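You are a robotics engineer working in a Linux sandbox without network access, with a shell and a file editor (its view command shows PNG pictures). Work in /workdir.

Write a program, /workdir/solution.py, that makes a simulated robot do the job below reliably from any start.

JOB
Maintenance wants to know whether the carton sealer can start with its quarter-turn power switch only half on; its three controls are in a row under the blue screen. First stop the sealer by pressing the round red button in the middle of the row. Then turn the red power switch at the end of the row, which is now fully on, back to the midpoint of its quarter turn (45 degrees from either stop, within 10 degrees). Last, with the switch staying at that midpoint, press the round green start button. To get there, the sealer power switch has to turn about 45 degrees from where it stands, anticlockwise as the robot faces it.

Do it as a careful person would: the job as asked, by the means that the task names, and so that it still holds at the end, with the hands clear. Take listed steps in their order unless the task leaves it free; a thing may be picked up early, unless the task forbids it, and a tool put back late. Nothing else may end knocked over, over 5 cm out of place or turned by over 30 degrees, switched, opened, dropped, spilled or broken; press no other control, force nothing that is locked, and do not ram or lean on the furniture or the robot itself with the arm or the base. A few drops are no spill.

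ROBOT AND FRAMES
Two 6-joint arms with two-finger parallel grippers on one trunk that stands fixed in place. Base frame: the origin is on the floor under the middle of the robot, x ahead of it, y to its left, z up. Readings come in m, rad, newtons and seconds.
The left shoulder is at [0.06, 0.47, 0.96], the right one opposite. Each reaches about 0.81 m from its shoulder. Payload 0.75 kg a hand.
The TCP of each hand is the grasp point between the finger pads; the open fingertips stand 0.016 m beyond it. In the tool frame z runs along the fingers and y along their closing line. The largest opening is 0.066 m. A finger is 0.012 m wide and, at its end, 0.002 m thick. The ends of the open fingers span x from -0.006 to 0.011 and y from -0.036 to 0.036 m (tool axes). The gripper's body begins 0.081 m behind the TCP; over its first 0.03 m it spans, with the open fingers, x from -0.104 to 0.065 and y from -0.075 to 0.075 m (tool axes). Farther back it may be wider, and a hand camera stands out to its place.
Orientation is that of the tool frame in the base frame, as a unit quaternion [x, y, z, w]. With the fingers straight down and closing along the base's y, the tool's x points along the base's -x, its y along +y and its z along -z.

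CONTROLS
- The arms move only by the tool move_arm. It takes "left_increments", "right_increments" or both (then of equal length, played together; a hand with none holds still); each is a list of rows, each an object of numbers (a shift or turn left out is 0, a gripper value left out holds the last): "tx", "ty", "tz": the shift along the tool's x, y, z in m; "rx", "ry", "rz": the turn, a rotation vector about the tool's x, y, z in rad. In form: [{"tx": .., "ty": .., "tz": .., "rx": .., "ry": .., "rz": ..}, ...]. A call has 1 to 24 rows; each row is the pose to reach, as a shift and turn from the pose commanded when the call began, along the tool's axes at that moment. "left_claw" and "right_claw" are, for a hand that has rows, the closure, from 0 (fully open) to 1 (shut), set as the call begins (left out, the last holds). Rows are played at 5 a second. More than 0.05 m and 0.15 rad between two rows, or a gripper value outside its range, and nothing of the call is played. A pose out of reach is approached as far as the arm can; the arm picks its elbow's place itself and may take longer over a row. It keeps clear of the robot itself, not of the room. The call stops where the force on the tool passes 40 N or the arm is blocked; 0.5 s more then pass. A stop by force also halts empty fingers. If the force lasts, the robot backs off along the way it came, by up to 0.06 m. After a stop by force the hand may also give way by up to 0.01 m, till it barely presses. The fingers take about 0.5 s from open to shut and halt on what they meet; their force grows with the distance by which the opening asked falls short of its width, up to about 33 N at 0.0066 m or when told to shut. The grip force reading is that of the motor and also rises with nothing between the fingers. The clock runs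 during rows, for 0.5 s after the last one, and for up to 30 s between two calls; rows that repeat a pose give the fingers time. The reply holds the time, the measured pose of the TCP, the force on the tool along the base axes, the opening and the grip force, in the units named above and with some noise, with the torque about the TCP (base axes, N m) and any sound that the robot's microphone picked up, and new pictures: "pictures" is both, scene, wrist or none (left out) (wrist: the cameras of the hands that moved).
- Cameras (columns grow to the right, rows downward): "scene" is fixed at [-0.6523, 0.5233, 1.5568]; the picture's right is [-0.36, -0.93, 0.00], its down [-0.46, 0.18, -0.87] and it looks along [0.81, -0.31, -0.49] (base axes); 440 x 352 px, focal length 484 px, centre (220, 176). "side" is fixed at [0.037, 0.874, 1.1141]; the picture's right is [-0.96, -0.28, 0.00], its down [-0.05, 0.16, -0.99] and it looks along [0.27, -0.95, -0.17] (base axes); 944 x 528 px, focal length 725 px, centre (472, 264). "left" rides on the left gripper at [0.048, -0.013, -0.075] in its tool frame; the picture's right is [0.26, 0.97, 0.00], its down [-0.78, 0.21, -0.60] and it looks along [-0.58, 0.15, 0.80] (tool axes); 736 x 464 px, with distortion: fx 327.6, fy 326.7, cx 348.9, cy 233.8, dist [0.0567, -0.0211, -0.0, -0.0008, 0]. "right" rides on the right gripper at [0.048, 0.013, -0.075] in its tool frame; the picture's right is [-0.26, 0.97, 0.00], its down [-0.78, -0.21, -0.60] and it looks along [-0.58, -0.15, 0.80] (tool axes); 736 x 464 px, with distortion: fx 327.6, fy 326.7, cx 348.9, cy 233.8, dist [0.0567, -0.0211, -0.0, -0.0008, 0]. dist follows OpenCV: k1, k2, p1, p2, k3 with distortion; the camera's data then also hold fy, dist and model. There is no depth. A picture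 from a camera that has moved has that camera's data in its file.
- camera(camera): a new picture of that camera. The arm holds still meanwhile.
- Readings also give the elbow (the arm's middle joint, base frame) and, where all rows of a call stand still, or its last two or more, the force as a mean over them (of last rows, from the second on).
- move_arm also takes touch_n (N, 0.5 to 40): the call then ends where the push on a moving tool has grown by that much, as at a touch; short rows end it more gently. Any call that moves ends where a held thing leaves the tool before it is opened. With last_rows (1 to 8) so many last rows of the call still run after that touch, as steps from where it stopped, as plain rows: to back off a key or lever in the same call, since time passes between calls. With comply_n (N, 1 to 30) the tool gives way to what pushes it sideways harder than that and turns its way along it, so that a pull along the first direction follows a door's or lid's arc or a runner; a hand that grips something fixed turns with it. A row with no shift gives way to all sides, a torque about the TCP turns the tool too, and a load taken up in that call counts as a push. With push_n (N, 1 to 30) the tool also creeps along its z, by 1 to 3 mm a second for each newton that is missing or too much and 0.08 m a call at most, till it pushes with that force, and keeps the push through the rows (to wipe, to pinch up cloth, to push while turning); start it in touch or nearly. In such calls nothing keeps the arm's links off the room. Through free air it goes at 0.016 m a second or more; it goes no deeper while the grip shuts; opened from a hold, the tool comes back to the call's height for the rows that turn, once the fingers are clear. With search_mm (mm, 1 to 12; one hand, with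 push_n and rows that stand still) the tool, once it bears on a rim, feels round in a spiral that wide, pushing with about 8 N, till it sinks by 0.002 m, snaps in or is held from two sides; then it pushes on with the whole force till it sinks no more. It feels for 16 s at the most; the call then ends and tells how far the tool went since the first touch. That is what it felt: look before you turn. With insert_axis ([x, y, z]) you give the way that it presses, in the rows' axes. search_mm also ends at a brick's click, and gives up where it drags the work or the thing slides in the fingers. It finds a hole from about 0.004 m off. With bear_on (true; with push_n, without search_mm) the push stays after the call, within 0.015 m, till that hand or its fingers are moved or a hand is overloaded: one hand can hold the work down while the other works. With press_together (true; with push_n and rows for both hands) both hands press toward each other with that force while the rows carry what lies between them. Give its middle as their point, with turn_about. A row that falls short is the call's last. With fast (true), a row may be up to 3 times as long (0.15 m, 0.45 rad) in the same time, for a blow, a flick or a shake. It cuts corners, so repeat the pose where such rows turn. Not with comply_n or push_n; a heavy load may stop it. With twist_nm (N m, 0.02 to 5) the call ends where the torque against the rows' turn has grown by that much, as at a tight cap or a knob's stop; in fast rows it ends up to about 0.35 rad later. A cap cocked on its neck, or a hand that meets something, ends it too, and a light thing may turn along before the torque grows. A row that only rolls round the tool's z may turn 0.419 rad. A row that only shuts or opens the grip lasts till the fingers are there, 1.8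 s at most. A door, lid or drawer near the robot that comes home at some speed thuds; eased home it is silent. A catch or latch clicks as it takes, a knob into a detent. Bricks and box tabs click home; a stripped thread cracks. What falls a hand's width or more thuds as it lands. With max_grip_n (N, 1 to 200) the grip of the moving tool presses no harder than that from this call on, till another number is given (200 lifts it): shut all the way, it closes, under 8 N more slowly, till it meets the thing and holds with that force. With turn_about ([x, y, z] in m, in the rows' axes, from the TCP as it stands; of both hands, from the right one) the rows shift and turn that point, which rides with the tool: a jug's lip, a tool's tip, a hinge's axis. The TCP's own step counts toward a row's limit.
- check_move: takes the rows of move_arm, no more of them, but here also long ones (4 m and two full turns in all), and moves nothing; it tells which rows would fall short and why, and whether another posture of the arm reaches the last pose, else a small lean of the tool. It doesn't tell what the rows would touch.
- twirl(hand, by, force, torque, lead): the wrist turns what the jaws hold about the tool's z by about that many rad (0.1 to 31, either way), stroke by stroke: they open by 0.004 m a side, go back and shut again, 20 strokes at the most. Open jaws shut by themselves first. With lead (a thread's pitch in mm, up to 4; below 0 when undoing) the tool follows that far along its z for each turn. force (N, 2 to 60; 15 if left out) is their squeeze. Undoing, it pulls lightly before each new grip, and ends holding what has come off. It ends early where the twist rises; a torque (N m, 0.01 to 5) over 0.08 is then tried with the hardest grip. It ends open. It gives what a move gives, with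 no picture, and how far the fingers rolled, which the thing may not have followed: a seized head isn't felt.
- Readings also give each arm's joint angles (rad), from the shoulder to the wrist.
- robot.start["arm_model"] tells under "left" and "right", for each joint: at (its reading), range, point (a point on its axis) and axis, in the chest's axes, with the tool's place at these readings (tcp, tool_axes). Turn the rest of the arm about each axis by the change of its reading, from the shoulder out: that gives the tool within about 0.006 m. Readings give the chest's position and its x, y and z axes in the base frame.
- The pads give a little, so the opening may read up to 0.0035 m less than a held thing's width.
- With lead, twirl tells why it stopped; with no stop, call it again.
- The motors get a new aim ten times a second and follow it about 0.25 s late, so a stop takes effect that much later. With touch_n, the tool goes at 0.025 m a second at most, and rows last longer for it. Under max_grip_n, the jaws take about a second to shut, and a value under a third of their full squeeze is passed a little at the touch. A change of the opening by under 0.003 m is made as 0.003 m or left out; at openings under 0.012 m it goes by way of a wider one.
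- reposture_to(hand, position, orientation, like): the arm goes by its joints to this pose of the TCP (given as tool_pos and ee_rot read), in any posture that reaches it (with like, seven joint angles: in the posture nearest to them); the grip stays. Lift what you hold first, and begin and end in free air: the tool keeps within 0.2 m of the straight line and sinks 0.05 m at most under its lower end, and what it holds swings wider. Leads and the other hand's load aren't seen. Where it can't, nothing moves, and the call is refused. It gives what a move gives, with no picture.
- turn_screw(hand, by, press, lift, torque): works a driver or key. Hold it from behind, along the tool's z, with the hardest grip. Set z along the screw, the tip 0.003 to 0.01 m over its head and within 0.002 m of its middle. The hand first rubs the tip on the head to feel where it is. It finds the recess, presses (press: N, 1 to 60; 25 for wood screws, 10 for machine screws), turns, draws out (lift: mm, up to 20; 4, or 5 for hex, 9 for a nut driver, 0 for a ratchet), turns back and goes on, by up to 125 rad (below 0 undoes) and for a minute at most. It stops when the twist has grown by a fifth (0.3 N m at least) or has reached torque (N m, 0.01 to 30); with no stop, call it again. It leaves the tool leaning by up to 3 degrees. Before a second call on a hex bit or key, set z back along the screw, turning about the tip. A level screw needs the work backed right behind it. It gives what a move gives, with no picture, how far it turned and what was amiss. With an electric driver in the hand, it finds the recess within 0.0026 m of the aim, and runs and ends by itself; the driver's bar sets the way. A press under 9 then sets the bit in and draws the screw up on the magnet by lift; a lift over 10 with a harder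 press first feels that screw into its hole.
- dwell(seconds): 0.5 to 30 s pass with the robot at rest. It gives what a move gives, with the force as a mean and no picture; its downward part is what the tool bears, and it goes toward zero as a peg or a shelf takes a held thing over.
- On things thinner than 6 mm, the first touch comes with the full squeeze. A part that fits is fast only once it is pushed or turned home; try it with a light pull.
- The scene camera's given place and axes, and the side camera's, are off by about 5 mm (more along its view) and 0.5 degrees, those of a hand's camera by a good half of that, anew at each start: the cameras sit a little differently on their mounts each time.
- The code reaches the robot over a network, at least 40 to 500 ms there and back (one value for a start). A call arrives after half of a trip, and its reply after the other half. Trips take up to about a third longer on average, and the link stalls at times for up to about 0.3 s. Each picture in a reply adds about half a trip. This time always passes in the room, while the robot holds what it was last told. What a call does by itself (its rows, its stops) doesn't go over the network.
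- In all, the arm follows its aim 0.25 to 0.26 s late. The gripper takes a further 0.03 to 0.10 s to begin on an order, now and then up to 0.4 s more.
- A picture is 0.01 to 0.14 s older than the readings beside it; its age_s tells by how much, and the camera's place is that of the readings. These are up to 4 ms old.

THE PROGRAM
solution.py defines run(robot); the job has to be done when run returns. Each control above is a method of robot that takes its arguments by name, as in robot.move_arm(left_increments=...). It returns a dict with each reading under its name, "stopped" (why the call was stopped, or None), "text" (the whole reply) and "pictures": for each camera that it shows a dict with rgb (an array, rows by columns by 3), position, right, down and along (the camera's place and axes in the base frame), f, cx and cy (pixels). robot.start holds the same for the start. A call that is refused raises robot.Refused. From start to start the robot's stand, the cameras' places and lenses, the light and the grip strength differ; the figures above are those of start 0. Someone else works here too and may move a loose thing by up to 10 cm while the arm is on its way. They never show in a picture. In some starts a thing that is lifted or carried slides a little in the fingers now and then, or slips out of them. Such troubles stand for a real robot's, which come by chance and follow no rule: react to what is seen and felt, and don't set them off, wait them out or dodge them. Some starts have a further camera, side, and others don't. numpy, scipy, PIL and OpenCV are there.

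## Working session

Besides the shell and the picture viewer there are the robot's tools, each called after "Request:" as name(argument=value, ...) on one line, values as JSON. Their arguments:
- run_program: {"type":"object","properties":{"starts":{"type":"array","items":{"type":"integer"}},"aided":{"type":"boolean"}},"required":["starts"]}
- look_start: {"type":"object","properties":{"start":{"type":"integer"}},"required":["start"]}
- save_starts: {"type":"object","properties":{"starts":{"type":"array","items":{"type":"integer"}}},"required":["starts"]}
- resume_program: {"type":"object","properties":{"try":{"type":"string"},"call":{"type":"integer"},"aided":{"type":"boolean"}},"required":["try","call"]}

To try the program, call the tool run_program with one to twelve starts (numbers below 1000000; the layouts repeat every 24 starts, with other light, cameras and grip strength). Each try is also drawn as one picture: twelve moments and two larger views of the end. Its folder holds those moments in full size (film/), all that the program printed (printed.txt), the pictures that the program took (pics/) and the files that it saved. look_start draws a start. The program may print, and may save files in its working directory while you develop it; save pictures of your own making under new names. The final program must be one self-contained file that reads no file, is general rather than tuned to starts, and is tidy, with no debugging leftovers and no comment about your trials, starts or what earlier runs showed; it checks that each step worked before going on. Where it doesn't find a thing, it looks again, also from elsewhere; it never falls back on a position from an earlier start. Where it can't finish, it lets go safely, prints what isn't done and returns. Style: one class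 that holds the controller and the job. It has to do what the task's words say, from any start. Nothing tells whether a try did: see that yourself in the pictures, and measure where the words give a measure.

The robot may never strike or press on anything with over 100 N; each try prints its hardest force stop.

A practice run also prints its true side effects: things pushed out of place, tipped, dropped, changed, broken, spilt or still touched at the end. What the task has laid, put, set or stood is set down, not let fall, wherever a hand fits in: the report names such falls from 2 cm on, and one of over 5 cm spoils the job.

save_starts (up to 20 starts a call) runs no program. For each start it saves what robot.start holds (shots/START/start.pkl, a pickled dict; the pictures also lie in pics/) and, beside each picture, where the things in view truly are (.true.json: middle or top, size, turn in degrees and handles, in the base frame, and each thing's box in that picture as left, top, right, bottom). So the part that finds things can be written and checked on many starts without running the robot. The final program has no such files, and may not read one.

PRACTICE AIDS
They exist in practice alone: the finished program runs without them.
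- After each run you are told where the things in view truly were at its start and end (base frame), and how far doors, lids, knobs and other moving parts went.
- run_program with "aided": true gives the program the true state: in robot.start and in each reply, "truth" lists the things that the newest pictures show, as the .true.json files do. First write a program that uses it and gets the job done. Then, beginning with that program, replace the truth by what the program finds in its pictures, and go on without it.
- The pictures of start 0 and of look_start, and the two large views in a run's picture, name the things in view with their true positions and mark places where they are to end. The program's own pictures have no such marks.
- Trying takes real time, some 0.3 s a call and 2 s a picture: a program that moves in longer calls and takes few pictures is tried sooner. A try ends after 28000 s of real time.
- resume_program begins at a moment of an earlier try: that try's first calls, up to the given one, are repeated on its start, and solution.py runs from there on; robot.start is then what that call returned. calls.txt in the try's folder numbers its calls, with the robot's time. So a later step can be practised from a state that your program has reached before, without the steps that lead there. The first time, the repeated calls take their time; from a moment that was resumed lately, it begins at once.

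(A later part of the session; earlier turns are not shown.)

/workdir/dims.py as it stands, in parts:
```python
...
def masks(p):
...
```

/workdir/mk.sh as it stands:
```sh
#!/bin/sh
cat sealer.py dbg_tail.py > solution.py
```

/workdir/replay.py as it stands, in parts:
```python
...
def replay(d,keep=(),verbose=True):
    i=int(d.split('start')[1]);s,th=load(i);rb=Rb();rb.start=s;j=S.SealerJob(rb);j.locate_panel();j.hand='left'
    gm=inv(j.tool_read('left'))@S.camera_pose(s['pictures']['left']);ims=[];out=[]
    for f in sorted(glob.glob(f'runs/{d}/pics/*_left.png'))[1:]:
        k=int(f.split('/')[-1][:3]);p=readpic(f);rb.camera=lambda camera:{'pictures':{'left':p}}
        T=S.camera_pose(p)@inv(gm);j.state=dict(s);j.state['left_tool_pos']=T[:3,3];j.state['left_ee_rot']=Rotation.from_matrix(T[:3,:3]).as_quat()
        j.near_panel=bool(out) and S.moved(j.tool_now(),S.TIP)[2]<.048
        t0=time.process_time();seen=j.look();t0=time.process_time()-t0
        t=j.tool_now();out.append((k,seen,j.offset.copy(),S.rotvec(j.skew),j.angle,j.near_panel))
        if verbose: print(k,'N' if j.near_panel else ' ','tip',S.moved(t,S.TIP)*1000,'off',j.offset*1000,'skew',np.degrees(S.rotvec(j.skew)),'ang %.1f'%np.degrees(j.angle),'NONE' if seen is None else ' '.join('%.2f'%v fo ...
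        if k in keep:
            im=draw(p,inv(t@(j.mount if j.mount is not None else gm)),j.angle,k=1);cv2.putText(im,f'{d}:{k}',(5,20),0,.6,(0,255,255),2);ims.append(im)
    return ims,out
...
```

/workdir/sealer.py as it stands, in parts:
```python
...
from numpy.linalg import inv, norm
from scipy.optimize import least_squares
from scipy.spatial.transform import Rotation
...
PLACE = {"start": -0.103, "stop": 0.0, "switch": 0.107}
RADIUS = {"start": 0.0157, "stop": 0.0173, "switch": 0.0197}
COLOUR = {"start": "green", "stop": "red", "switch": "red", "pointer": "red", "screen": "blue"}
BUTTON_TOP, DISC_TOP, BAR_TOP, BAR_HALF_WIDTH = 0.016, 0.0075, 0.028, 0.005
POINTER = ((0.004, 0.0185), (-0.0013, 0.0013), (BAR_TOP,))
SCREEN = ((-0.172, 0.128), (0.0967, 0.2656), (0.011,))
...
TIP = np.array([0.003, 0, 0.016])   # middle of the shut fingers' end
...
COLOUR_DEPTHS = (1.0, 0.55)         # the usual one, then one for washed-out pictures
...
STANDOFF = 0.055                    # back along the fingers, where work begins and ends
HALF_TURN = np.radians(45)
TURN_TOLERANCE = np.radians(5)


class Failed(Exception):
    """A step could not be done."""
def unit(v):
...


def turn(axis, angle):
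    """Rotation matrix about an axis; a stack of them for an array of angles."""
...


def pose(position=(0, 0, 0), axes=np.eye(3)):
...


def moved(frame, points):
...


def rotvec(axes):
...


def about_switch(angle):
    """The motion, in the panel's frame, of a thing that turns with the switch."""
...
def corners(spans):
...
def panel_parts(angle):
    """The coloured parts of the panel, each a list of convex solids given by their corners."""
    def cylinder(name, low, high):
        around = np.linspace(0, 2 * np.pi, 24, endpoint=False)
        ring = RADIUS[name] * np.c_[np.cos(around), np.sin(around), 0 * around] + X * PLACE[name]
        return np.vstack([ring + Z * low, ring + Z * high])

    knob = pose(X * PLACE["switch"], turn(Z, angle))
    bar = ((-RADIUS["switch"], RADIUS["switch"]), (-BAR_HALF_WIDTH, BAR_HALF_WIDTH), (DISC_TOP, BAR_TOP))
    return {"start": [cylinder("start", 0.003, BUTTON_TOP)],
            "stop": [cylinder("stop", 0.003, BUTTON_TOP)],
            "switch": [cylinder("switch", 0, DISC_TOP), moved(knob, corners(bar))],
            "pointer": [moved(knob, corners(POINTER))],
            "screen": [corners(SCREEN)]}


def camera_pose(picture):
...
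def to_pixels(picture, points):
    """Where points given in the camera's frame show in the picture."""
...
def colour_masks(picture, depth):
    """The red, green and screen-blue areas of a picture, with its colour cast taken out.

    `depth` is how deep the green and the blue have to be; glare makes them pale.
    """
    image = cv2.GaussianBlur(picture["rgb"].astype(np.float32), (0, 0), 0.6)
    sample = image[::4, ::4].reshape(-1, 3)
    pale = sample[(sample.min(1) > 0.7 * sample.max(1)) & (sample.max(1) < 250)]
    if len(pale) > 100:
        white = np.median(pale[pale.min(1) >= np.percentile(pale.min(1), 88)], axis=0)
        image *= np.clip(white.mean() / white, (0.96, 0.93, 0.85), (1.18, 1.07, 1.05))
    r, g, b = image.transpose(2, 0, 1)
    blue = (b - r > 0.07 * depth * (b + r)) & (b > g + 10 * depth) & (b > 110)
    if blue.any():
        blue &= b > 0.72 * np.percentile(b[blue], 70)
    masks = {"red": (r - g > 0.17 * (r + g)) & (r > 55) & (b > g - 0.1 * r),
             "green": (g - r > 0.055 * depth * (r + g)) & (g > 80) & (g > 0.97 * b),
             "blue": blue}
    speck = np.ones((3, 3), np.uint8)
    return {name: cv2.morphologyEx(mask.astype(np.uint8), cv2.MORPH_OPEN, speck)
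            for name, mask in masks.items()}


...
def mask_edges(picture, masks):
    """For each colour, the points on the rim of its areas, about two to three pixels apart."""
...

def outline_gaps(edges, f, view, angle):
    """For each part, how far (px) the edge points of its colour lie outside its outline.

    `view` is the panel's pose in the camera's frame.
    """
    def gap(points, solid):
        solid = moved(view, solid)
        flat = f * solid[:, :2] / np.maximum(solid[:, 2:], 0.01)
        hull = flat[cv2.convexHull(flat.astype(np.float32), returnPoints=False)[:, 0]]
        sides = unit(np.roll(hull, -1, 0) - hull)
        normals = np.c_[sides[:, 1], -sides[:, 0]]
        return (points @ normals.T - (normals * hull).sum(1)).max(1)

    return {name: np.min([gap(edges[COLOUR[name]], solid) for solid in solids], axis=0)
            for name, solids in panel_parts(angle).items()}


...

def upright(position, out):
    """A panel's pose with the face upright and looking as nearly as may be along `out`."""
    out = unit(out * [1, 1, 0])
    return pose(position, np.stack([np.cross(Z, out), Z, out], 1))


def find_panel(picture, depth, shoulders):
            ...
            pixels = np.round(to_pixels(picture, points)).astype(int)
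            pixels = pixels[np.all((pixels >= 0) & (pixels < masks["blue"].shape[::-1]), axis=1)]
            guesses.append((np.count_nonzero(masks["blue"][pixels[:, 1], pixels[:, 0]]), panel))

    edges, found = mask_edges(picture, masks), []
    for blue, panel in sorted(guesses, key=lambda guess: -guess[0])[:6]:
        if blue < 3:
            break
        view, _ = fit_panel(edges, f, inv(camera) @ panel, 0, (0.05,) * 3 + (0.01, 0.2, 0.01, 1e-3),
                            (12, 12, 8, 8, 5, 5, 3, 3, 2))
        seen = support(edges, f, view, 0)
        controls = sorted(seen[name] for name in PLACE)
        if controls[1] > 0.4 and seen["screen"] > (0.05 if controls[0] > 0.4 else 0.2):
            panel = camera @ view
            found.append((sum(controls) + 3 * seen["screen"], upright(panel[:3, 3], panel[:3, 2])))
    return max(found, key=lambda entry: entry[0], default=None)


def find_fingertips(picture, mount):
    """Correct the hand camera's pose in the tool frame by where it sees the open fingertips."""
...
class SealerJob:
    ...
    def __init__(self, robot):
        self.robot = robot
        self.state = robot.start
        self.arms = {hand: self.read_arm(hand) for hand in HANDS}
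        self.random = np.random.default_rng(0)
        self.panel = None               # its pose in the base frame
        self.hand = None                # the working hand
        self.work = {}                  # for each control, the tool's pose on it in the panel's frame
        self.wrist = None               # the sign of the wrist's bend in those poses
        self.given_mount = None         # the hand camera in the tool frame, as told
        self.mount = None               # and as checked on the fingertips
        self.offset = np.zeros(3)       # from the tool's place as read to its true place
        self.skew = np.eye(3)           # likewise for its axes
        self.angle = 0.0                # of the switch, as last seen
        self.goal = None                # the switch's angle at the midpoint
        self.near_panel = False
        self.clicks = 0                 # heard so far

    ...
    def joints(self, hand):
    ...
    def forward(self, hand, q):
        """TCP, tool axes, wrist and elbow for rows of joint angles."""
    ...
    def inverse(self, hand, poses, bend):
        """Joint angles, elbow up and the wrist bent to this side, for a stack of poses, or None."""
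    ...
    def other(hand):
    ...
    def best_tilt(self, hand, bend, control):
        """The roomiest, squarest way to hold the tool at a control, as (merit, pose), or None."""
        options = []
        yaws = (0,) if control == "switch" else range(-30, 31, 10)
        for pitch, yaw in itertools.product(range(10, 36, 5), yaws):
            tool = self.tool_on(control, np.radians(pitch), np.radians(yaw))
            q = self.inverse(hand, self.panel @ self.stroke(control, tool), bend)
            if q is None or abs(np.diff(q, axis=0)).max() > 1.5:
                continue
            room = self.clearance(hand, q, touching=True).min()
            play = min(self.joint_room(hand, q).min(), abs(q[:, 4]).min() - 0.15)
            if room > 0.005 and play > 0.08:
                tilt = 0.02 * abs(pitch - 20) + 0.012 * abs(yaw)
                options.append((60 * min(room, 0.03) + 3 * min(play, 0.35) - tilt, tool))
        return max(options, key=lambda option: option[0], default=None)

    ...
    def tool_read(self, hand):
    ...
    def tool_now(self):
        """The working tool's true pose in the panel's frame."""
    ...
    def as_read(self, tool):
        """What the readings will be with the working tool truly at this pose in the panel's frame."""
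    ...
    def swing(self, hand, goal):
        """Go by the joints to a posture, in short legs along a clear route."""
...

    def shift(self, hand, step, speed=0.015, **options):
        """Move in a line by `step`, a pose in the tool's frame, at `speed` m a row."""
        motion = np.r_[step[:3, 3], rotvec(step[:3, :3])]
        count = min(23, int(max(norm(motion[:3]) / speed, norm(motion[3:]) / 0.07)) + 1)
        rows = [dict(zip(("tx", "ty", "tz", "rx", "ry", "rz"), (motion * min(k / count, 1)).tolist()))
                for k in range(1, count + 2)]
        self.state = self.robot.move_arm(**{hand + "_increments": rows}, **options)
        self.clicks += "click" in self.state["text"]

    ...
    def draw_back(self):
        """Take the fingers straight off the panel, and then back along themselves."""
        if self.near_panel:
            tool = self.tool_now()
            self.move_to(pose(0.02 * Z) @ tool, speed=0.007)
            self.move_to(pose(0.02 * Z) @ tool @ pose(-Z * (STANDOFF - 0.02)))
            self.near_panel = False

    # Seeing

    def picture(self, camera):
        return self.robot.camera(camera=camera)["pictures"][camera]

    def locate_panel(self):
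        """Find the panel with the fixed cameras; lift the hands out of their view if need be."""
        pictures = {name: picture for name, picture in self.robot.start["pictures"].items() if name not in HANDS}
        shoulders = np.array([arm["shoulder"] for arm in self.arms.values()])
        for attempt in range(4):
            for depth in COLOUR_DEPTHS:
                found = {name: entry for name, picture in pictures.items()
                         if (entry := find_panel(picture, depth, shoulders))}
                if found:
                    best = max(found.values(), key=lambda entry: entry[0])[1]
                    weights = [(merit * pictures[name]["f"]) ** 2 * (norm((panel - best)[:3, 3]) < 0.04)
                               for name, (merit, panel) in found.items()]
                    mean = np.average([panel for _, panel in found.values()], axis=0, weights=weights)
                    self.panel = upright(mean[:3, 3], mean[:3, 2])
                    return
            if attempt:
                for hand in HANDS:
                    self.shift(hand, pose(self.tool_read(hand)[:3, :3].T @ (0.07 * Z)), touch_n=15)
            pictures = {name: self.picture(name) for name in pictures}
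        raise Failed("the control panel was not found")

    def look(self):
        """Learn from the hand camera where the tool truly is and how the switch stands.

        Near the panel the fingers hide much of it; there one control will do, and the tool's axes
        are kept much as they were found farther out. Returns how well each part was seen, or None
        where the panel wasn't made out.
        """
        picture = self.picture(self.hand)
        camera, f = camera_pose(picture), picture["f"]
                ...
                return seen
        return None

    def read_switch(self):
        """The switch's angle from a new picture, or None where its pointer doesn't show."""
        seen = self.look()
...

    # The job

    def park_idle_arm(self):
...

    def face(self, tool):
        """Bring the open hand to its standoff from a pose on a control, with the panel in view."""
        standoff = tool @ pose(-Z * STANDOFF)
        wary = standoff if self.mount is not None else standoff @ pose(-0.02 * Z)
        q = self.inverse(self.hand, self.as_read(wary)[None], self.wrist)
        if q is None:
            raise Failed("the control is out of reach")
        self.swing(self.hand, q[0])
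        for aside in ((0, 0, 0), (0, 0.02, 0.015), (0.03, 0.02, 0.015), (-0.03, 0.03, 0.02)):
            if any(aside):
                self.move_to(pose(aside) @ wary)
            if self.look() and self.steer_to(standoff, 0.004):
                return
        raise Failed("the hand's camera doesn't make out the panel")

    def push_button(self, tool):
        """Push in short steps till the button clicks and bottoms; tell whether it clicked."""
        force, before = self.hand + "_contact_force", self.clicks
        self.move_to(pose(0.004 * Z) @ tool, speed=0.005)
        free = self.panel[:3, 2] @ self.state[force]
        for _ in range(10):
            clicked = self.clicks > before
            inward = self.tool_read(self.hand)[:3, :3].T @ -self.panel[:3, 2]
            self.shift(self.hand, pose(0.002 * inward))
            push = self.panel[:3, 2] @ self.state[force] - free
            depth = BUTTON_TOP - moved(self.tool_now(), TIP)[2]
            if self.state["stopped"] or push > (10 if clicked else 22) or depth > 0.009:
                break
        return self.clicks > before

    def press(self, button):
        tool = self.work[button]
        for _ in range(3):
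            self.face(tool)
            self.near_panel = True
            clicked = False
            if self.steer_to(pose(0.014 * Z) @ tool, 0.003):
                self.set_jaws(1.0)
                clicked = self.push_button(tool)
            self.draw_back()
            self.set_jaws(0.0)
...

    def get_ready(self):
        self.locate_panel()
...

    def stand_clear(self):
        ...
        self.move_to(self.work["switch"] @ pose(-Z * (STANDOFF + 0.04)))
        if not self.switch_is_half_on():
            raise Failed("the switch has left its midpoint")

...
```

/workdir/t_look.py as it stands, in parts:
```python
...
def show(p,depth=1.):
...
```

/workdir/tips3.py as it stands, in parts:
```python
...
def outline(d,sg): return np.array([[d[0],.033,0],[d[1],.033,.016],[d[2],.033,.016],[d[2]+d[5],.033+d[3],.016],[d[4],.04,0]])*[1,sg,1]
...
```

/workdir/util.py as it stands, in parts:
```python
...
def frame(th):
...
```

```bash
cd /workdir && cp sealer.py sealer_v1.py && python3 - <<'E'
s=open('sealer.py').read()
def between(a,b,new):
    global s
    i=s.index(a);k=s.index(b,i);s=s[:i]+new+s[k:]
def rep(a,b):
    global s
    assert a in s,a
    s=s.replace(a,b)
rep('''"switch": "red", "pointer": "red", "screen"''','''"switch": "red", "screen"''')
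rep('''POINTER = ((0.004, 0.0185), (-0.0013, 0.0013), (BAR_TOP,))''','''POINTER_FROM, POINTER_TO, POINTER_HALF_WIDTH = 0.004, 0.018, 0.0013''')
rep('''            "pointer": [moved(knob, corners(POINTER))],
''','')
rep('''    speck = np.ones((3, 3), np.uint8)
    return {name: cv2.morphologyEx(mask.astype(np.uint8), cv2.MORPH_OPEN, speck)
            for name, mask in masks.items()}
''','''    speck = np.ones((3, 3), bool)
    return {name: binary_fill_holes(binary_opening(mask, speck)).astype(np.uint8) for name, mask in masks.items()}
''')
rep("from scipy.optimize","from scipy.ndimage import binary_fill_holes, binary_opening\nfrom scipy.optimize")
between("def outline_gaps(","def upright(",'''def outline(view, solid):
    """The rays from the camera to the corners of a convex solid's outline, in order."""
    rays = unit(moved(view, solid))
    flat = rays[:, :2] / (rays @ rays.mean(0))[:, None]
    return rays[cv2.convexHull(flat.astype(np.float32), returnPoints=False)[:, 0]]


def outline_gaps(edges, f, view, angle):
    """For each part, how far (px) the edge points of its colour lie outside its outline.

    `view` is the panel's pose in the camera's frame.
    """
    def gap(points, solid):
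        rays = outline(view, solid)
        normals = np.cross(rays, np.roll(rays, -1, 0))
        normals *= (-np.sign(normals @ rays.mean(0)) / norm(normals[:, :2], axis=1))[:, None]
        return (points @ normals[:, :2].T + f * normals[:, 2]).max(1)

    return {name: np.min([gap(edges[COLOUR[name]], solid) for solid in solids], axis=0)
            for name, solids in panel_parts(angle).items()}


def fit_panel(edges, f, view, angle, spread, gates):
    """Refine the panel's pose in the camera's frame on the edge points.

    `spread` tells how far its place and axes may be off; `gates` are the shrinking distances (px)
    within which a point is taken to belong to an outline.
    """
    def shifted(x):
        return view @ pose(x[:3], Rotation.from_rotvec(x[3:]).as_matrix())

    x, prior = np.zeros(6), np.diag(np.asarray(spread, float) ** -2)
    for gate in gates:
        here, *nearby = (outline_gaps(edges, f, shifted(x + step), angle) for step in 1e-5 * np.eye(7, 6, -1))
        hessian, slope = prior.copy(), prior @ x
        for name, gap in here.items():
            if name == "screen" and gate > 20:
                continue
            weight = (np.clip(1 - (gap / gate) ** 2, 0, 1) / gate) ** 2
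            jacobian = np.stack([(other[name] - gap) / 1e-5 for other in nearby], 1)
            hessian += jacobian.T @ (jacobian * weight[:, None])
            slope += jacobian.T @ (weight * gap)
        x -= np.linalg.solve(hessian, slope)
    return shifted(x)


def support(edges, f, view, angle):
    """For each part, roughly the share of its outline that edge points lie on."""
    shares = {}
    solids = panel_parts(angle)
    for name, gap in outline_gaps(edges, f, view, angle).items():
        rays = outline(view, np.vstack(solids[name]))
        length = f * norm(rays - np.roll(rays, 1, 0), axis=1).sum()
        shares[name] = min(1.0, np.sum(abs(gap) < 1.5) / (0.63 * length))
    return shares


def pointer_angle(picture, view):
    """The direction of the white pointer on the switch's bar, or None where it doesn't show."""
    step, play = 0.00025, 0.003
    along, across = np.meshgrid(np.arange(0.001, POINTER_TO, step), np.arange(-0.0035, 0.0036, step))
    template = np.float32((along > POINTER_FROM) & (abs(across) < POINTER_HALF_WIDTH))
    template = cv2.GaussianBlur(template, (0, 0), 1.2)
    window = corners([(0.001 - play, POINTER_TO + play), (-0.0035 - play, 0.0035 + play), (BAR_TOP,)])
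    grid = np.float32((window - window[0])[:, :2] / step)
    r, g = cv2.GaussianBlur(picture["rgb"].astype(np.float32), (0, 0), 0.6).transpose(2, 0, 1)[:2]
    paleness = g / (r + g + 10)

    def match(angle):
        points = moved(view @ pose(X * PLACE["switch"], turn(Z, angle)), window)
        if points[:, 2].min() < 0.03:
            return 0
        warp = cv2.getPerspectiveTransform(np.float32(to_pixels(picture, points)), grid)
        top = cv2.warpPerspective(paleness, warp, np.round(grid[-1]).astype(int).tolist(), borderValue=0.5)
        return cv2.matchTemplate(top, template, cv2.TM_CCOEFF_NORMED).max() if top.std() > 0.02 else 0

    rough = max(np.radians(np.arange(-20, 111, 4)), key=match)
    nearby = np.radians(np.arange(-5, 6))
    scores = [match(rough + change) for change in nearby]
    curve = np.polyfit(nearby, scores, 2)
    if max(scores) < 0.7 or curve[0] >= 0:
        return None
    return rough + np.clip(-curve[1] / (2 * curve[0]), nearby[0], nearby[-1])


''')
rep('''        view, _ = fit_panel(edges, f, inv(camera) @ panel, 0, (0.05,) * 3 + (0.01, 0.2, 0.01, 1e-3),
                            (12, 12, 8, 8, 5, 5, 3, 3, 2))''','''        view = fit_panel(edges, f, inv(camera) @ panel, 0, (0.05,) * 3 + (0.01, 0.2, 0.01),
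                         (12, 12, 8, 8, 5, 5, 3, 3, 2))''')
rep('''        self.near_panel = False
        self.clicks''','''        self.aim = None                 # the working arm's joint angles as commanded
        self.lead = None                # how far ahead of a joint they are as it turns down, and up
        self.near_panel = False
        self.clicks''')
rep('''            if room > 0.005 and play > 0.08:
                tilt = 0.02 * abs(pitch - 20) + 0.012 * abs(yaw)
                options.append((60 * min(room, 0.03) + 3 * min(play, 0.35) - tilt, tool))''','''            if room > 0.005 and play > 0.08:
                tilt = 0.03 * abs(pitch - 20) + 0.015 * abs(yaw)
                options.append((60 * min(room, 0.025) + 6 * min(play, 0.25) - tilt, tool))''')
between("    def shift(self","    # Seeing",'''    def play(self, hand, steps, **options):
        """Move a hand through poses given in the frame of its commanded pose."""
        rows = [dict(zip(("tx", "ty", "tz", "rx", "ry", "rz"), np.r_[step[:3, 3], rotvec(step[:3, :3])].tolist()))
                for step in steps]
        self.state = self.robot.move_arm(**{hand + "_increments": rows}, **options)
        self.clicks += "click" in self.state["text"]

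    def drive(self, aims):
        """Command the working arm through rows of joint angles."""
        limits = self.arms[self.hand]["range"]
        aims = np.clip(np.vstack([aims, aims[-1]]), limits[:, 0] + 0.02, limits[:, 1] - 0.02)
        tcp, axes, _, _ = self.forward(self.hand, np.vstack([self.aim, aims]))
        poses = np.array([pose(*entry) for entry in zip(tcp, axes)])
        self.play(self.hand, inv(poses[0]) @ poses[1:])
        self.aim = self.posture() + self.lead.mean(0) if self.state["stopped"] else aims[-1]

    def posture(self, poses=None):
        """The working arm's joint angles for a stack of poses as read, or for its present pose."""
        if poses is None:
            return self.posture(self.tool_read(self.hand)[None])[0]
        q = self.inverse(self.hand, poses, self.wrist)
        if q is None:
            raise Failed("the hand would be out of its reach")
        return q

    def note_lead(self, way):
        """Note how far the command is ahead of the joints that have just turned one `way` or the other."""
        lead = np.clip(self.aim - self.posture(), -0.07, 0.07)
        down, up = (lead, lead) if self.lead is None else self.lead
        self.lead = np.array([np.where(way < 0, lead, np.minimum(down, lead)),
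                              np.where(way > 0, lead, np.maximum(up, lead))])

    def move_to(self, tool, speed=0.015, in_free_air=True):
        """Move the working tool in a line to a pose in the panel's frame, at `speed` m a row.

        Friction holds each joint until its command is some way ahead. That slack is taken up
        first, or the hand would leave the line whenever a joint has to turn back.
        """
        start = self.tool_read(self.hand)
        step = inv(start) @ self.as_read(tool)
        shift, rotation = step[:3, 3], rotvec(step[:3, :3])
        count = min(21, int(max(norm(shift) / speed, norm(rotation) / 0.07)) + 1)
        q = self.posture(np.array([start @ pose(share * shift, turn(rotation, share))
                                   for share in np.linspace(0, 1, count + 1)]))
        way = np.sign(q[-1] - q[0]) * (abs(q[-1] - q[0]) > 0.002)
        aims = q + np.select([way < 0, way > 0], list(self.lead), np.clip(self.aim - q[0], *self.lead))
        self.drive(np.vstack([(self.aim + aims[0]) / 2, aims]))
        if in_free_air and not self.state["stopped"]:
            self.note_lead(way)

    def set_jaws(self, closure):
        self.play(self.hand, [pose()] * 3, **{self.hand + "_claw": closure})

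    def tilt_from(self, tool):
        return norm(rotvec(self.tool_now()[:3, :3].T @ tool[:3, :3]))

    def eased(self, tool):
        """The pose with the tool's axes as they are, if those will do: the wrist has some play."""
        return tool if self.tilt_from(tool) > np.radians(3) else pose(tool[:3, 3], self.tool_now()[:3, :3])

    def steer_to(self, tool, tolerance, speed=0.015):
        """Move, look and correct till the tool is truly at a pose; tell whether it got there."""
        for attempt in range(7):
            self.move_to(self.eased(tool), speed)
            if self.state["stopped"] or not self.look():
                return False
            miss = norm(self.tool_now()[:3, 3] - tool[:3, 3])
            if miss < tolerance + 0.0003 * attempt and self.tilt_from(tool) < np.radians(4):
                return True
        return False

    def draw_back(self):
        """Take the fingers straight off the panel in short steps, and then back along themselves."""
        if self.near_panel:
            tool = self.tool_now()
            for height in (0.005, 0.012, 0.02):
                self.move_to(pose(height * Z) @ tool, speed=0.005, in_free_air=height > 0.005)
            self.move_to(pose(0.02 * Z) @ tool @ pose(-Z * (STANDOFF - 0.02)))
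            self.near_panel = False

''')
rep('''                    self.shift(hand, pose(self.tool_read(hand)[:3, :3].T @ (0.07 * Z)), touch_n=15)''','''                    upward = self.tool_read(hand)[:3, :3].T @ Z
                    self.play(hand, [pose(height * upward) for height in (0.02, 0.04, 0.06)], touch_n=15)''')
between("    def look(self","    # The job",'''    def look(self, at_pointer=False):
        """Learn from the hand camera where the tool truly is and how the switch stands.

        Near the panel the fingers hide much of it; there one control will do, and the tool's axes
        are kept much as they were found farther out. Tells whether the panel was made out, and
        with `at_pointer` the switch's pointer too.
        """
        picture = self.picture(self.hand)
        camera, f = camera_pose(picture), picture["f"]
        if self.given_mount is None:
            self.given_mount = inv(self.tool_read(self.hand)) @ camera
        if self.mount is None and self.state[self.hand + "_finger_gap"] > 0.064:
            self.mount = find_fingertips(picture, self.given_mount)
        mount = self.given_mount if self.mount is None else self.mount
        read = camera @ inv(self.given_mount)
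        expected = inv(pose(read[:3, 3] + self.offset, self.skew @ read[:3, :3]) @ mount) @ self.panel

        spread = (0.015,) * 3 + (0.004 if self.near_panel else 0.05,) * 3
        searches = ((20, 20, 10, 10, 5), (90, 90, 90, 60, 40, 40, 20, 20, 10, 10, 5))
        for depth, gates in itertools.product(COLOUR_DEPTHS, searches):
            edges = mask_edges(picture, colour_masks(picture, depth))
            view = fit_panel(edges, f, expected, self.angle, spread, gates)
            pointer = pointer_angle(picture, view)
            angle = self.angle if pointer is None else pointer
            view = fit_panel(edges, f, view, angle, spread, (5, 3, 3, 2, 2))
            seen = support(edges, f, view, angle)
            controls = sorted(seen[name] for name in PLACE)
            if controls[2] > 0.55 and (self.near_panel or controls[1] > 0.35 or seen["screen"] > 0.15):
                true = self.panel @ inv(mount @ view)
                self.offset, self.skew = true[:3, 3] - read[:3, 3], true[:3, :3] @ read[:3, :3].T
                self.angle, self.seen = angle, dict(seen, pointer=pointer is not None)
                return pointer is not None or not at_pointer
        return False

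''')
between("    def face(self","    def get_ready",'''    def face(self, tool):
        """Bring the open hand to its standoff from a pose on a control, with the panel in view."""
        standoff = tool @ pose(-Z * STANDOFF)
        wary = standoff @ pose(-0.02 * Z) if self.lead is None else standoff
        before, goal = self.joints(self.hand), self.posture(self.as_read(wary)[None])[0]
        self.swing(self.hand, goal)
        self.aim = goal
        self.note_lead(np.zeros(6))
        for aside in ((0, 0, 0), (0, 0.02, 0.01), (0.025, 0.02, 0.01), (-0.025, 0.02, 0.01)):
            if any(aside):
                self.move_to(pose(aside) @ wary)
            if self.look() and self.steer_to(standoff, 0.006):
                return
        raise Failed("the hand can't be brought before the control by sight")

    def push_button(self, tool):
        """Push in short steps till the button clicks and bottoms; tell whether it clicked."""
        force, before = self.hand + "_contact_force", self.clicks
        self.move_to(self.eased(pose(0.004 * Z) @ tool), speed=0.005, in_free_air=False)
        free, read = self.panel[:3, 2] @ self.state[force], self.tool_read(self.hand)
        here, deeper = self.posture(np.array([read, pose(-0.0015 * self.panel[:3, 2]) @ read]))
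        for _ in range(14):
            clicked = self.clicks > before
            self.drive([self.aim + deeper - here])
            push = self.panel[:3, 2] @ self.state[force] - free
            depth = BUTTON_TOP - moved(self.tool_now(), TIP)[2]
            if self.state["stopped"] or push > (10 if clicked else 22) or depth > 0.01:
                break
        return self.clicks > before

    def press(self, button):
        tool = self.work[button]
        for _ in range(3):
            self.face(tool)
            self.near_panel = True
            clicked = False
            if self.steer_to(pose(0.016 * Z) @ tool, 0.004):
                self.set_jaws(1.0)
                clicked = self.push_button(tool)
            self.draw_back()
            self.set_jaws(0.0)
            if clicked:
                print(f"The {button} button clicked.")
                return
        raise Failed(f"the {button} button did not click")

    def holds_switch(self):
        return abs(self.state[self.hand + "_finger_gap"] - 2 * RADIUS["switch"]) < 0.005

    def grip_switch(self):
        """Close in on the switch and take its bar by the two ends, if the hand gets there."""
        tool = about_switch(self.angle) @ self.work["switch"]
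        self.near_panel = True
        stages = ((0.03, 0.004), (0.013, 0.004), (0, 0.003))
        if all(self.steer_to(tool @ pose(-back * Z), tolerance, speed=0.007) for back, tolerance in stages):
            self.set_jaws(1.0)

    def turn_held_switch(self):
        """Roll the hand about the switch's axis, in steps checked on the pointer."""
        for _ in range(7):
            if not self.holds_switch() or self.state["stopped"] or not self.look(at_pointer=True):
                return
            step = np.clip(self.goal - self.angle, -np.radians(16), np.radians(16))
            if abs(step) < np.radians(1.5):
                return
            self.move_to(about_switch(step) @ self.tool_now(), speed=0.005, in_free_air=False)
            self.angle += step

    def read_switch(self):
        """The switch's angle, seen with the fingers off it; from other places too if need be."""
        for aside in (None, (0, 0, 0), (0, -0.015, 0.01), (0.02, 0.015, 0.01)):
            if aside:
                self.face(pose(aside) @ self.work["switch"])
            if self.look(at_pointer=True):
                return self.angle
        raise Failed("the switch's pointer can't be seen")

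    def switch_is_half_on(self, tolerance):
        miss = self.read_switch() - self.goal
        print(f"The switch stands {np.degrees(HALF_TURN + miss):.1f} degrees back from fully on.")
        return abs(miss) < np.radians(tolerance)

    def set_switch_half_on(self):
        self.face(self.work["switch"])
        self.goal = np.clip(self.read_switch(), -0.05, 0.05) + HALF_TURN
        for _ in range(5):
            self.grip_switch()
            self.turn_held_switch()
            self.set_jaws(0.0)
            self.draw_back()
            if self.switch_is_half_on(tolerance=4.5):
                return
            self.face(about_switch(self.angle) @ self.work["switch"])
        raise Failed("the switch does not stay at its midpoint")

''')
rep("before, goal = self.joints(self.hand), self.posture(self.as_read(wary)[None])[0]","goal = self.posture(self.as_read(wary)[None])[0]")
rep("if not self.switch_is_half_on():","if not self.switch_is_half_on(tolerance=9):")
rep("TURN_TOLERANCE = np.radians(5)\n","")
open('sealer.py','w').write(s)
r=open('replay.py').read()
r=r.replace("seen=j.look();","seen=j.seen if j.look() else None;")
open('replay.py','w').write(r)
E
python3 replay.py 009_start4:13:70 009_start2:48:63:65:136 008_start0
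```

```text
009_start4
13   tip [ 1.5 15.7 76.4] off [12.   0.7 -9. ] skew [-1.2  3.5  0.1] ang 0.1 0.75 1.00 1.00 0.23 1.00 0.29s
15   tip [-4.9 16.3 64.9] off [12.7  1.2 -9.6] skew [-1.2  3.4  0.3] ang 0.1 0.87 1.00 1.00 0.23 0.00 0.12s
18   tip [ 1.5 18.7 66.7] off [12.6  1.4 -9.4] skew [-1.1  3.6  0.3] ang 0.1 0.89 1.00 1.00 0.25 0.00 0.12s
20 N tip [ 2.4  3.4 29.4] off [13.8  2.7 -9.4] skew [-0.8  3.4  0.4] ang 0.1 0.52 1.00 0.70 0.24 0.00 0.11s
23 N tip [-1.2 -1.5 31.1] off [12.9  3.1 -9.4] skew [-0.6  3.7  0.4] ang 0.1 0.00 1.00 0.48 0.24 0.00 0.11s
41   tip [107.6  13.3  63.6] off [13.1 -0.6 -9.1] skew [-1.5  3.7  0. ] ang 0.1 0.69 1.00 1.00 0.54 1.00 0.12s
44   tip [107.9  14.3  62. ] off [13.1 -0.8 -9. ] skew [-1.5  3.7 -0. ] ang -0.1 0.56 1.00 1.00 0.50 1.00 0.12s
45   tip [108.1  14.4  62. ] off [13.1 -0.8 -9. ] skew [-1.5  3.7  0. ] ang 0.0 0.52 1.00 1.00 0.49 1.00 0.12s
47 N tip [108.4   8.3  35.5] off [13.5 -0.9 -9.1] skew [-1.6  3.8  0.6] ang 0.2 0.00 1.00 1.00 0.52 1.00 0.12s
49 N tip [107.7  -2.9  11. ] off [13.1 -0.1 -9.4] skew [-1.6  3.6  0.7] ang -0.0 0.00 0.57 0.93 0.24 1.00 0.12s
52 N tip [107.1  -3.8  10.8] off [13.3 -0.  -9.6] skew [-1.6  3.5  0.6] ang 0.2 0.00 0.71 0.79 0.23 1.00 0.12s
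54 N tip [108.3  -3.7  10.5] off [13.5  0.9 -9.8] skew [-2.2  3.5  0.8] ang 15.3 0.00 0.17 0.82 0.12 1.00 0.12s
57 N tip [109.4  -3.4  10.4] off [13.8  2.1 -9.9] skew [-2.2  3.4  1.3] ang 32.5 0.00 0.17 0.94 0.06 1.00 0.12s
59 N tip [110.2  -2.8  10.2] off [14.9  3.2 -9.9] skew [-2.3  3.4  1.7] ang 46.6 0.00 0.00 0.89 0.02 1.00 0.12s
64   tip [99.9  0.4 64. ] off [13.   3.4 -8.5] skew [-0.   5.1  0.6] ang 44.1 0.43 0.93 1.00 0.44 1.00 0.12s
70   tip [-102.    31.3   62.9] off [13.   3.4 -8.5] skew [-0.   5.1  0.6] ang 44.1 NONE 0.45s
72   tip [-104.3   32.3   63. ] off [13.   3.4 -8.5] skew [-0.   5.1  0.6] ang 44.1 NONE 0.46s
75   tip [-104.3   32.4   63. ] off [13.   3.4 -8.5] skew [-0.   5.1  0.6] ang 44.1 NONE 0.45s
77   tip [-104.3   32.4   63. ] off [13.   3.4 -8.5] skew [-0.   5.1  0.6] ang 44.1 NONE 0.45s
009_start2
7   tip [-3.5 14.  91.5] off [ 1.3  4.3 -1.9] skew [ 0.1  1.  -1.5] ang 0.1 0.53 1.00 1.00 0.47 1.00 0.14s
10   tip [-0.2 11.1 73.6] off [ 0.8  3.9 -1.4] skew [ 0.4  1.1 -1.5] ang 0.2 0.51 1.00 1.00 0.36 1.00 0.13s
12   tip [ 2.2 12.6 68.6] off [ 0.7  3.7 -1.5] skew [ 0.4  1.  -1.6] ang 0.2 0.39 1.00 1.00 0.36 1.00 0.13s
15 N tip [ 0.9  1.6 29.8] off [-0.3  3.3 -1.5] skew [ 0.6  1.1 -1.3] ang 0.2 0.28 0.94 1.00 0.29 0.00 0.11s
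31   tip [104.8   2.3  67.9] off [-1.3  3.8  0. ] skew [ 0.4  1.5 -0.7] ang 0.1 0.63 0.70 0.98 0.61 1.00 0.12s
33   tip [108.3  11.7  62.5] off [-1.2  3.3 -0.4] skew [ 0.3  1.4 -0.7] ang 0.2 0.27 0.98 1.00 0.64 1.00 0.12s
34   tip [108.4  11.9  62.4] off [-1.2  3.2 -0.3] skew [ 0.3  1.5 -0.7] ang 0.3 0.25 1.00 1.00 0.64 1.00 0.12s
37 N tip [108.8   9.3  36.6] off [-1.8  3.2 -0.8] skew [ 0.2  1.4 -0.6] ang 0.3 0.04 0.95 1.00 0.54 1.00 0.12s
39 N tip [106.7   6.6  35.7] off [-1.4  3.6 -1.2] skew [ 0.1  1.3 -0.7] ang 0.2 0.08 0.77 1.00 0.51 1.00 0.12s
41 N tip [107.6  -5.   12.3] off [-2.2  3.6 -1.5] skew [-0.   1.3 -0.8] ang 0.5 0.00 0.22 0.90 0.38 1.00 0.12s
44 N tip [106.8  -4.7   9.9] off [-2.   3.7 -1.2] skew [-0.1  1.2 -0.7] ang 0.6 0.00 0.29 0.92 0.38 1.00 0.12s
46 N tip [107.5  -4.5   9.4] off [-2.   3.4 -1.3] skew [-0.3  1.1 -0.7] ang 0.9 0.00 0.46 0.82 0.32 1.00 0.12s
48 N tip [108.9  -4.6   8.8] off [-2.3  4.1 -1.4] skew [ 0.   1.1 -0.9] ang 17.6 0.00 0.25 0.75 0.19 1.00 0.12s
54   tip [105.8   5.   62.5] off [-2.3  4.4 -1.1] skew [ 0.5  1.6 -0.7] ang 17.2 0.03 0.06 1.00 0.69 1.00 0.12s
56   tip [103.6   6.   61.2] off [-1.5  4.1 -1.2] skew [ 0.4  1.4 -0.8] ang 17.1 0.24 0.00 1.00 0.61 1.00 0.12s
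58   tip [99.9  2.5 68.8] off [-3.9  8.5  1.3] skew [ 2.7  2.6 -2.1] ang 16.4 0.69 0.03 0.79 0.38 1.00 0.12s
61   tip [98.9 10.7 59.3] off [ 1.1  4.5 -2. ] skew [ 1.1 -0.5 -3.7] ang 15.9 0.06 0.10 0.95 0.43 1.00 0.12s
63   tip [100.7  -1.4  64.6] off [ 0.7  5.7 -1. ] skew [ 1.5 -0.  -3.5] ang 15.6 0.05 0.00 0.97 0.40 1.00 0.12s
65   tip [107.9  24.2  53.5] off [-1.1  2.9 -2.3] skew [-0.4  0.9 -0.9] ang 16.8 0.00 0.16 1.00 0.52 1.00 0.12s
68   tip [101.1  -2.1  65.2] off [-2.8  5.8  0.2] skew [ 1.5  2.  -1.2] ang 16.7 0.61 0.03 0.96 0.40 1.00 0.12s
70   tip [102.5   5.6  62.6] off [-2.2  4.8 -0.5] skew [ 0.9  1.7 -1. ] ang 16.7 0.35 0.02 1.00 0.54 1.00 0.12s
72   tip [102.3   8.2  60.7] off [-0.8  3.8 -2. ] skew [ 0.1  0.8 -1.4] ang 16.8 0.15 0.00 1.00 0.43 1.00 0.12s
75 N tip [106.3  27.   37.8] off [-1.4  3.7 -1.6] skew [ 0.1  1.2 -0.9] ang 17.3 0.00 0.45 1.00 0.68 1.00 0.12s
77 N tip [105.    1.5  37. ] off [-1.6  3.5 -1.5] skew [ 0.   1.1 -1. ] ang 17.3 0.22 0.00 0.99 0.64 1.00 0.12s
79 N tip [104.1  -0.2  36.7] off [-1.4  3.7 -1.5] skew [-0.1  1.1 -0.9] ang 17.4 0.26 0.00 0.99 0.63 1.00 0.12s
82 N tip [103.9  -3.8  37.3] off [-1.   3.3 -1.7] skew [-0.2  1.  -1. ] ang 17.6 0.36 0.00 0.95 0.62 1.00 0.12s
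84 N tip [105.4  -2.2  37.1] off [-1.3  3.5 -1.9] skew [-0.1  1.  -0.9] ang 17.4 0.26 0.00 0.95 0.62 1.00 0.12s
86 N tip [105.2   5.6  36.5] off [-1.3  3.6 -1.9] skew [-0.1  1.  -1. ] ang 17.5 0.26 0.35 1.00 0.63 1.00 0.12s
89 N tip [109.5  21.2  11.2] off [-1.6  3.6 -2. ] skew [-0.1  1.1 -0.9] ang 17.4 0.00 0.22 1.00 0.60 1.00 0.12s
91 N tip [107.7  -3.4   9.8] off [-2.   3.8 -2. ] skew [-0.1  1.2 -0.9] ang 17.6 0.00 0.15 0.87 0.46 1.00 0.12s
93 N tip [108.4  -3.    9.4] off [-2.1  3.8 -1.7] skew [ 0.  1. -1.] ang 17.4 0.00 0.18 0.79 0.21 1.00 0.12s
98   tip [107.2   9.9  62.6] off [-1.6  4.  -0.9] skew [ 0.3  1.4 -0.7] ang 17.0 0.00 0.21 1.00 0.69 1.00 0.12s
101   tip [104.1   7.1  63.7] off [-1.6  4.2 -1. ] skew [ 0.3  1.4 -0.8] ang 17.0 0.00 0.16 1.00 0.69 1.00 0.12s
103   tip [102.4   4.3  64.9] off [-1.6  4.2 -1.1] skew [ 0.2  1.3 -0.8] ang 17.0 0.00 0.04 1.00 0.69 1.00 0.12s
105   tip [101.6   2.6  64.9] off [-1.3  3.7 -1.4] skew [ 0.   1.2 -0.9] ang 17.1 0.00 0.00 1.00 0.69 1.00 0.12s
108   tip [103.7   4.   64.8] off [-1.5  4.  -1.5] skew [ 0.1  1.2 -0.8] ang 17.1 0.00 0.00 1.00 0.69 1.00 0.12s
110   tip [102.1   7.   63.9] off [-1.6  4.1 -1. ] skew [ 0.2  1.3 -0.9] ang 17.1 0.00 0.16 1.00 0.70 1.00 0.12s
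112   tip [102.6  12.4  62.9] off [-1.5  4.2 -1.2] skew [ 0.4  1.4 -0.8] ang 17.0 0.00 0.23 1.00 0.69 1.00 0.12s
115 N tip [107.3  31.   35.7] off [-1.5  3.7 -1.3] skew [ 0.4  1.5 -0.7] ang 17.1 0.00 0.72 1.00 0.68 1.00 0.12s
117 N tip [105.8   2.7  36.9] off [-1.5  4.  -1.3] skew [ 0.2  1.3 -0.9] ang 17.0 0.16 0.06 1.00 0.63 1.00 0.12s
119 N tip [107.5  -1.2  10.2] off [-2.   4.1 -1.6] skew [ 0.   1.3 -0.9] ang 17.3 0.00 0.23 0.92 0.48 1.00 0.12s
122 N tip [107.9  -1.6   9.6] off [-1.7  3.9 -1.8] skew [ 0.  1. -1.] ang 17.8 0.00 0.15 0.81 0.20 1.00 0.12s
124 N tip [108.5  -1.5   9.5] off [-2.3  3.9 -1.6] skew [ 0.2  1.1 -1. ] ang 33.6 0.00 0.24 0.83 0.11 1.00 0.12s
126 N tip [108.8  -1.2   9.8] off [-2.2  4.2 -2.1] skew [ 0.2  1.2 -1.2] ang 43.5 0.00 0.04 0.78 0.06 1.00 0.12s
131   tip [100.8   6.3  62.1] off [-2.   4.1 -1.7] skew [ 0.3  1.4 -0.7] ang 41.4 0.00 0.57 1.00 0.30 1.00 0.12s
136   tip [-102.8  -14.6   77.8] off [-1.8  6.3  1.9] skew [ 2.3  3.1 -0.9] ang 41.4 0.83 0.80 0.00 0.25 0.00 0.10s
138   tip [-103.9   12.4   63.4] off [ 2.3  4.3 -1.4] skew [ 0.8  1.4 -2.4] ang 41.4 0.84 1.00 0.00 0.27 0.00 0.10s
140   tip [-106.2   20.    65.4] off [ 2.2  4.4 -1.5] skew [ 0.8  1.4 -2.5] ang 41.4 0.86 1.00 0.00 0.26 0.00 0.10s
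142   tip [-102.8   16.7   70.9] off [-0.   5.2  1.3] skew [ 2.1  2.8 -1.3] ang 41.4 0.88 1.00 0.00 0.27 0.00 0.10s
145   tip [-102.1   22.    67.5] off [ 2.5  4.6 -1.6] skew [ 0.8  1.3 -2.5] ang 41.4 0.85 1.00 0.00 0.35 0.00 0.10s
147   tip [-103.4   17.7   70.3] off [0.2 5.  0.9] skew [ 2.   2.6 -1.3] ang 41.4 0.93 1.00 0.00 0.28 0.00 0.10s
149   tip [-101.5   16.5   66.3] off [ 2.2  4.4 -1.5] skew [ 0.8  1.3 -2.4] ang 41.4 0.78 1.00 0.00 0.32 0.00 0.10s
152 N tip [-104.2    1.    30.3] off [ 0.5  3.4 -1.2] skew [ 1.2  1.6 -1.9] ang 41.4 0.68 0.94 0.00 0.22 0.00 0.11s
167   tip [105.7  -9.2  69.9] off [-2.1  3.7  0.2] skew [ 0.4  1.6 -0.8] ang 41.3 0.62 0.53 0.91 0.59 1.00 0.12s
169   tip [107.1   1.9  63.9] off [-1.9  3.5  0.4] skew [ 0.5  1.7 -0.7] ang 40.9 0.59 0.93 0.92 0.62 1.00 0.12s
171   tip [106.6  14.8  60.4] off [-1.5  3.6 -0.5] skew [ 0.4  1.4 -0.8] ang 41.2 0.25 0.98 0.96 0.64 1.00 0.12s
174   tip [106.2  24.4  97.7] off [-1.2  3.2 -1.5] skew [-0.3  0.8 -0.7] ang 41.4 0.51 1.00 1.00 0.87 1.00 0.12s
008_start0
13   tip [ 5.4 36.8 96.3] off [-8.  -3.7 17.7] skew [ 5.8 -3.1 -3.7] ang 1.0 1.00 1.00 1.00 0.61 1.00 0.26s
15   tip [-5.7 14.5 70.6] off [-7.4 -3.6 18. ] skew [ 6.3 -2.7 -4.1] ang -1.0 0.52 1.00 1.00 0.27 1.00 0.12s
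18   tip [ 0.1 14.1 69.7] off [-7.7 -3.3 17.6] skew [ 6.4 -2.7 -4. ] ang -0.1 0.69 1.00 1.00 0.28 1.00 0.12s
20 N tip [ 0.7 -1.6 32.1] off [-7.6 -4.9 17.7] skew [ 6.4 -2.7 -4.1] ang -0.1 0.23 1.00 0.85 0.29 0.00 0.11s
37   tip [100.1  15.5  64.6] off [-8.2 -1.3 19.2] skew [ 6.3 -2.1 -3. ] ang 0.0 0.64 1.00 1.00 0.57 1.00 0.12s
39   tip [106.   12.5  62.1] off [-7.3 -1.  17.7] skew [ 6.3 -2.5 -2.8] ang 0.0 0.44 1.00 1.00 0.61 1.00 0.12s
40   tip [106.1  12.6  62.1] off [-7.2 -1.1 17.8] skew [ 6.3 -2.4 -2.7] ang 0.0 0.42 1.00 1.00 0.62 1.00 0.12s
42 N tip [108.8   7.4  38.4] off [-8.  -1.6 17.3] skew [ 6.2 -2.8 -2.7] ang 0.0 0.00 0.91 1.00 0.52 1.00 0.12s
45 N tip [106.9  -3.9  12. ] off [-8.2 -1.5 16.5] skew [ 6.1 -3.2 -2.9] ang -0.1 0.00 0.52 0.95 0.31 1.00 0.12s
47 N tip [107.2  -3.8  11.7] off [-8.1 -1.3 16.6] skew [ 6.2 -3.4 -3. ] ang 0.0 0.00 0.70 0.82 0.28 1.00 0.12s
49 N tip [108.6  -3.7  11.8] off [-9.2 -3.  16.9] skew [ 6.4 -3.5 -2.8] ang 16.4 0.00 0.23 0.85 0.13 1.00 0.12s
52 N tip [109.6  -3.3  11.8] off [-9.7 -4.2 17. ] skew [ 6.3 -3.8 -2.7] ang 32.4 0.00 0.18 0.88 0.08 1.00 0.12s
56   tip [105.8   1.3  65.1] off [-9.2 -4.1 17.8] skew [ 5.6 -3.9 -3.3] ang 33.4 0.21 0.64 1.00 0.22 1.00 0.12s
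61   tip [97.2  3.3 64. ] off [-9.3 -3.9 17.7] skew [ 5.6 -3.9 -3.4] ang 33.4 0.35 0.74 1.00 0.21 1.00 0.12s
64   tip [96.4 12.2 62.2] off [-8.8 -3.6 17.7] skew [ 5.6 -4.  -3.2] ang 33.5 0.32 0.59 1.00 0.20 1.00 0.12s
66 N tip [100.8  14.6  38.6] off [-9.2 -3.6 16.9] skew [ 5.6 -4.1 -3. ] ang 33.6 0.29 0.03 1.00 0.17 1.00 0.12s
68 N tip [103.7   5.9  37.3] off [-9.  -4.2 17. ] skew [ 5.7 -4.2 -3. ] ang 33.4 0.26 0.37 1.00 0.13 1.00 0.12s
70 N tip [108.7  -3.3  11.3] off [-8.5 -4.1 16.6] skew [ 5.7 -4.7 -3.1] ang 33.4 0.00 0.24 0.93 0.10 1.00 0.12s
73 N tip [109.5  -3.2  10.5] off [-8.9 -4.2 16.7] skew [ 5.4 -4.6 -2.6] ang 32.8 0.00 0.24 0.95 0.06 1.00 0.12s
77   tip [103.2   1.2  65.8] off [-9.3 -4.  17.6] skew [ 5.6 -4.  -3.4] ang 33.3 0.24 0.70 1.00 0.20 1.00 0.12s
82   tip [97.3  2.4 64.1] off [-9.4 -4.  17.8] skew [ 5.6 -3.8 -3.4] ang 33.1 0.29 0.69 1.00 0.20 1.00 0.12s
84   tip [96.6 12.6 62.8] off [-9.1 -3.5 17.7] skew [ 5.7 -4.  -3.2] ang 32.9 0.29 0.58 1.00 0.20 1.00 0.12s
87 N tip [100.4  16.4  37.1] off [-9.1 -3.5 17.1] skew [ 5.8 -4.  -3.1] ang 33.1 0.41 0.00 1.00 0.18 1.00 0.12s
89 N tip [103.4   5.   36.4] off [-9.1 -3.7 16.8] skew [ 5.6 -4.4 -3.6] ang 32.8 0.53 0.43 0.99 0.17 1.00 0.12s
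91 N tip [108.8  -2.7  12. ] off [-8.9 -4.  16.7] skew [ 5.6 -4.7 -3.5] ang 33.0 0.00 0.09 0.88 0.09 1.00 0.12s
94 N tip [107.7 -11.4  10.7] off [-8.3 -4.1 16.4] skew [ 5.5 -4.9 -3.5] ang 33.2 0.00 0.27 0.88 0.10 1.00 0.12s
96 N tip [107.2  -4.9   9.9] off [-7.7 -3.4 16.6] skew [ 5.6 -5.1 -3.5] ang 33.0 0.00 0.09 0.93 0.12 1.00 0.12s
98 N tip [109.   -2.   10.9] off [-7.8 -3.5 16.4] skew [ 5.8 -5.1 -3.5] ang 33.0 0.00 0.16 0.92 0.12 1.00 0.12s
100 N tip [108.4  -2.2  11.2] off [-8.  -3.7 16.4] skew [ 5.6 -5.  -3.1] ang 32.7 0.00 0.13 0.95 0.08 1.00 0.12s
103 N tip [108.7  -1.6  11.2] off [-8.7 -5.2 16.5] skew [ 5.4 -5.1 -2.9] ang 45.5 0.00 0.03 0.84 0.02 1.00 0.12s
107   tip [102.   11.7  67.1] off [-10.3  -4.   18.1] skew [ 5.1 -4.3 -3.5] ang 45.7 0.15 0.91 1.00 0.49 1.00 0.12s
112   tip [-101.7   16.1   65.8] off [-6.8 -4.1 19.9] skew [ 6.1 -1.2 -5. ] ang 45.7 0.85 1.00 0.00 0.32 0.00 0.10s
114   tip [-105.4   21.4   66.3] off [-6.5 -2.7 18.2] skew [ 6.2 -1.9 -5.2] ang 45.7 1.00 1.00 0.00 0.26 0.00 0.10s
116   tip [-106.5   17.6   70.7] off [-6.5 -3.2 19.5] skew [ 6.2 -1.2 -4.9] ang 45.7 1.00 1.00 0.00 0.31 0.00 0.10s
119   tip [-101.3   18.8   68. ] off [-6.9 -3.5 19.2] skew [ 6.2 -1.5 -4.9] ang 45.7 0.91 1.00 0.00 0.28 0.00 0.10s
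121 N tip [-100.2    0.1   33.6] off [-7.5 -5.8 18. ] skew [ 6.1 -1.4 -5.1] ang 45.7 0.91 1.00 0.00 0.27 0.00 0.12s
123 N tip [-102.    -0.4   30.3] off [-7.6 -6.  18.1] skew [ 6.  -1.5 -5.1] ang 45.7 1.00 1.00 0.00 0.26 0.00 0.12s
139   tip [98.  15.8 66.2] off [-9.4 -0.3 19.3] skew [ 6.4 -2.1 -3.7] ang 45.8 0.77 1.00 1.00 0.53 1.00 0.12s
141   tip [106.2  12.6  60.8] off [-7.8 -1.  17.7] skew [ 6.4 -2.5 -2.7] ang 45.6 0.44 1.00 1.00 0.60 1.00 0.12s
143   tip [110.4  21.3  96.1] off [-6.9 -0.1 18.1] skew [ 6.1 -2.4 -2.8] ang 45.5 0.93 1.00 1.00 0.62 1.00 0.12s
```

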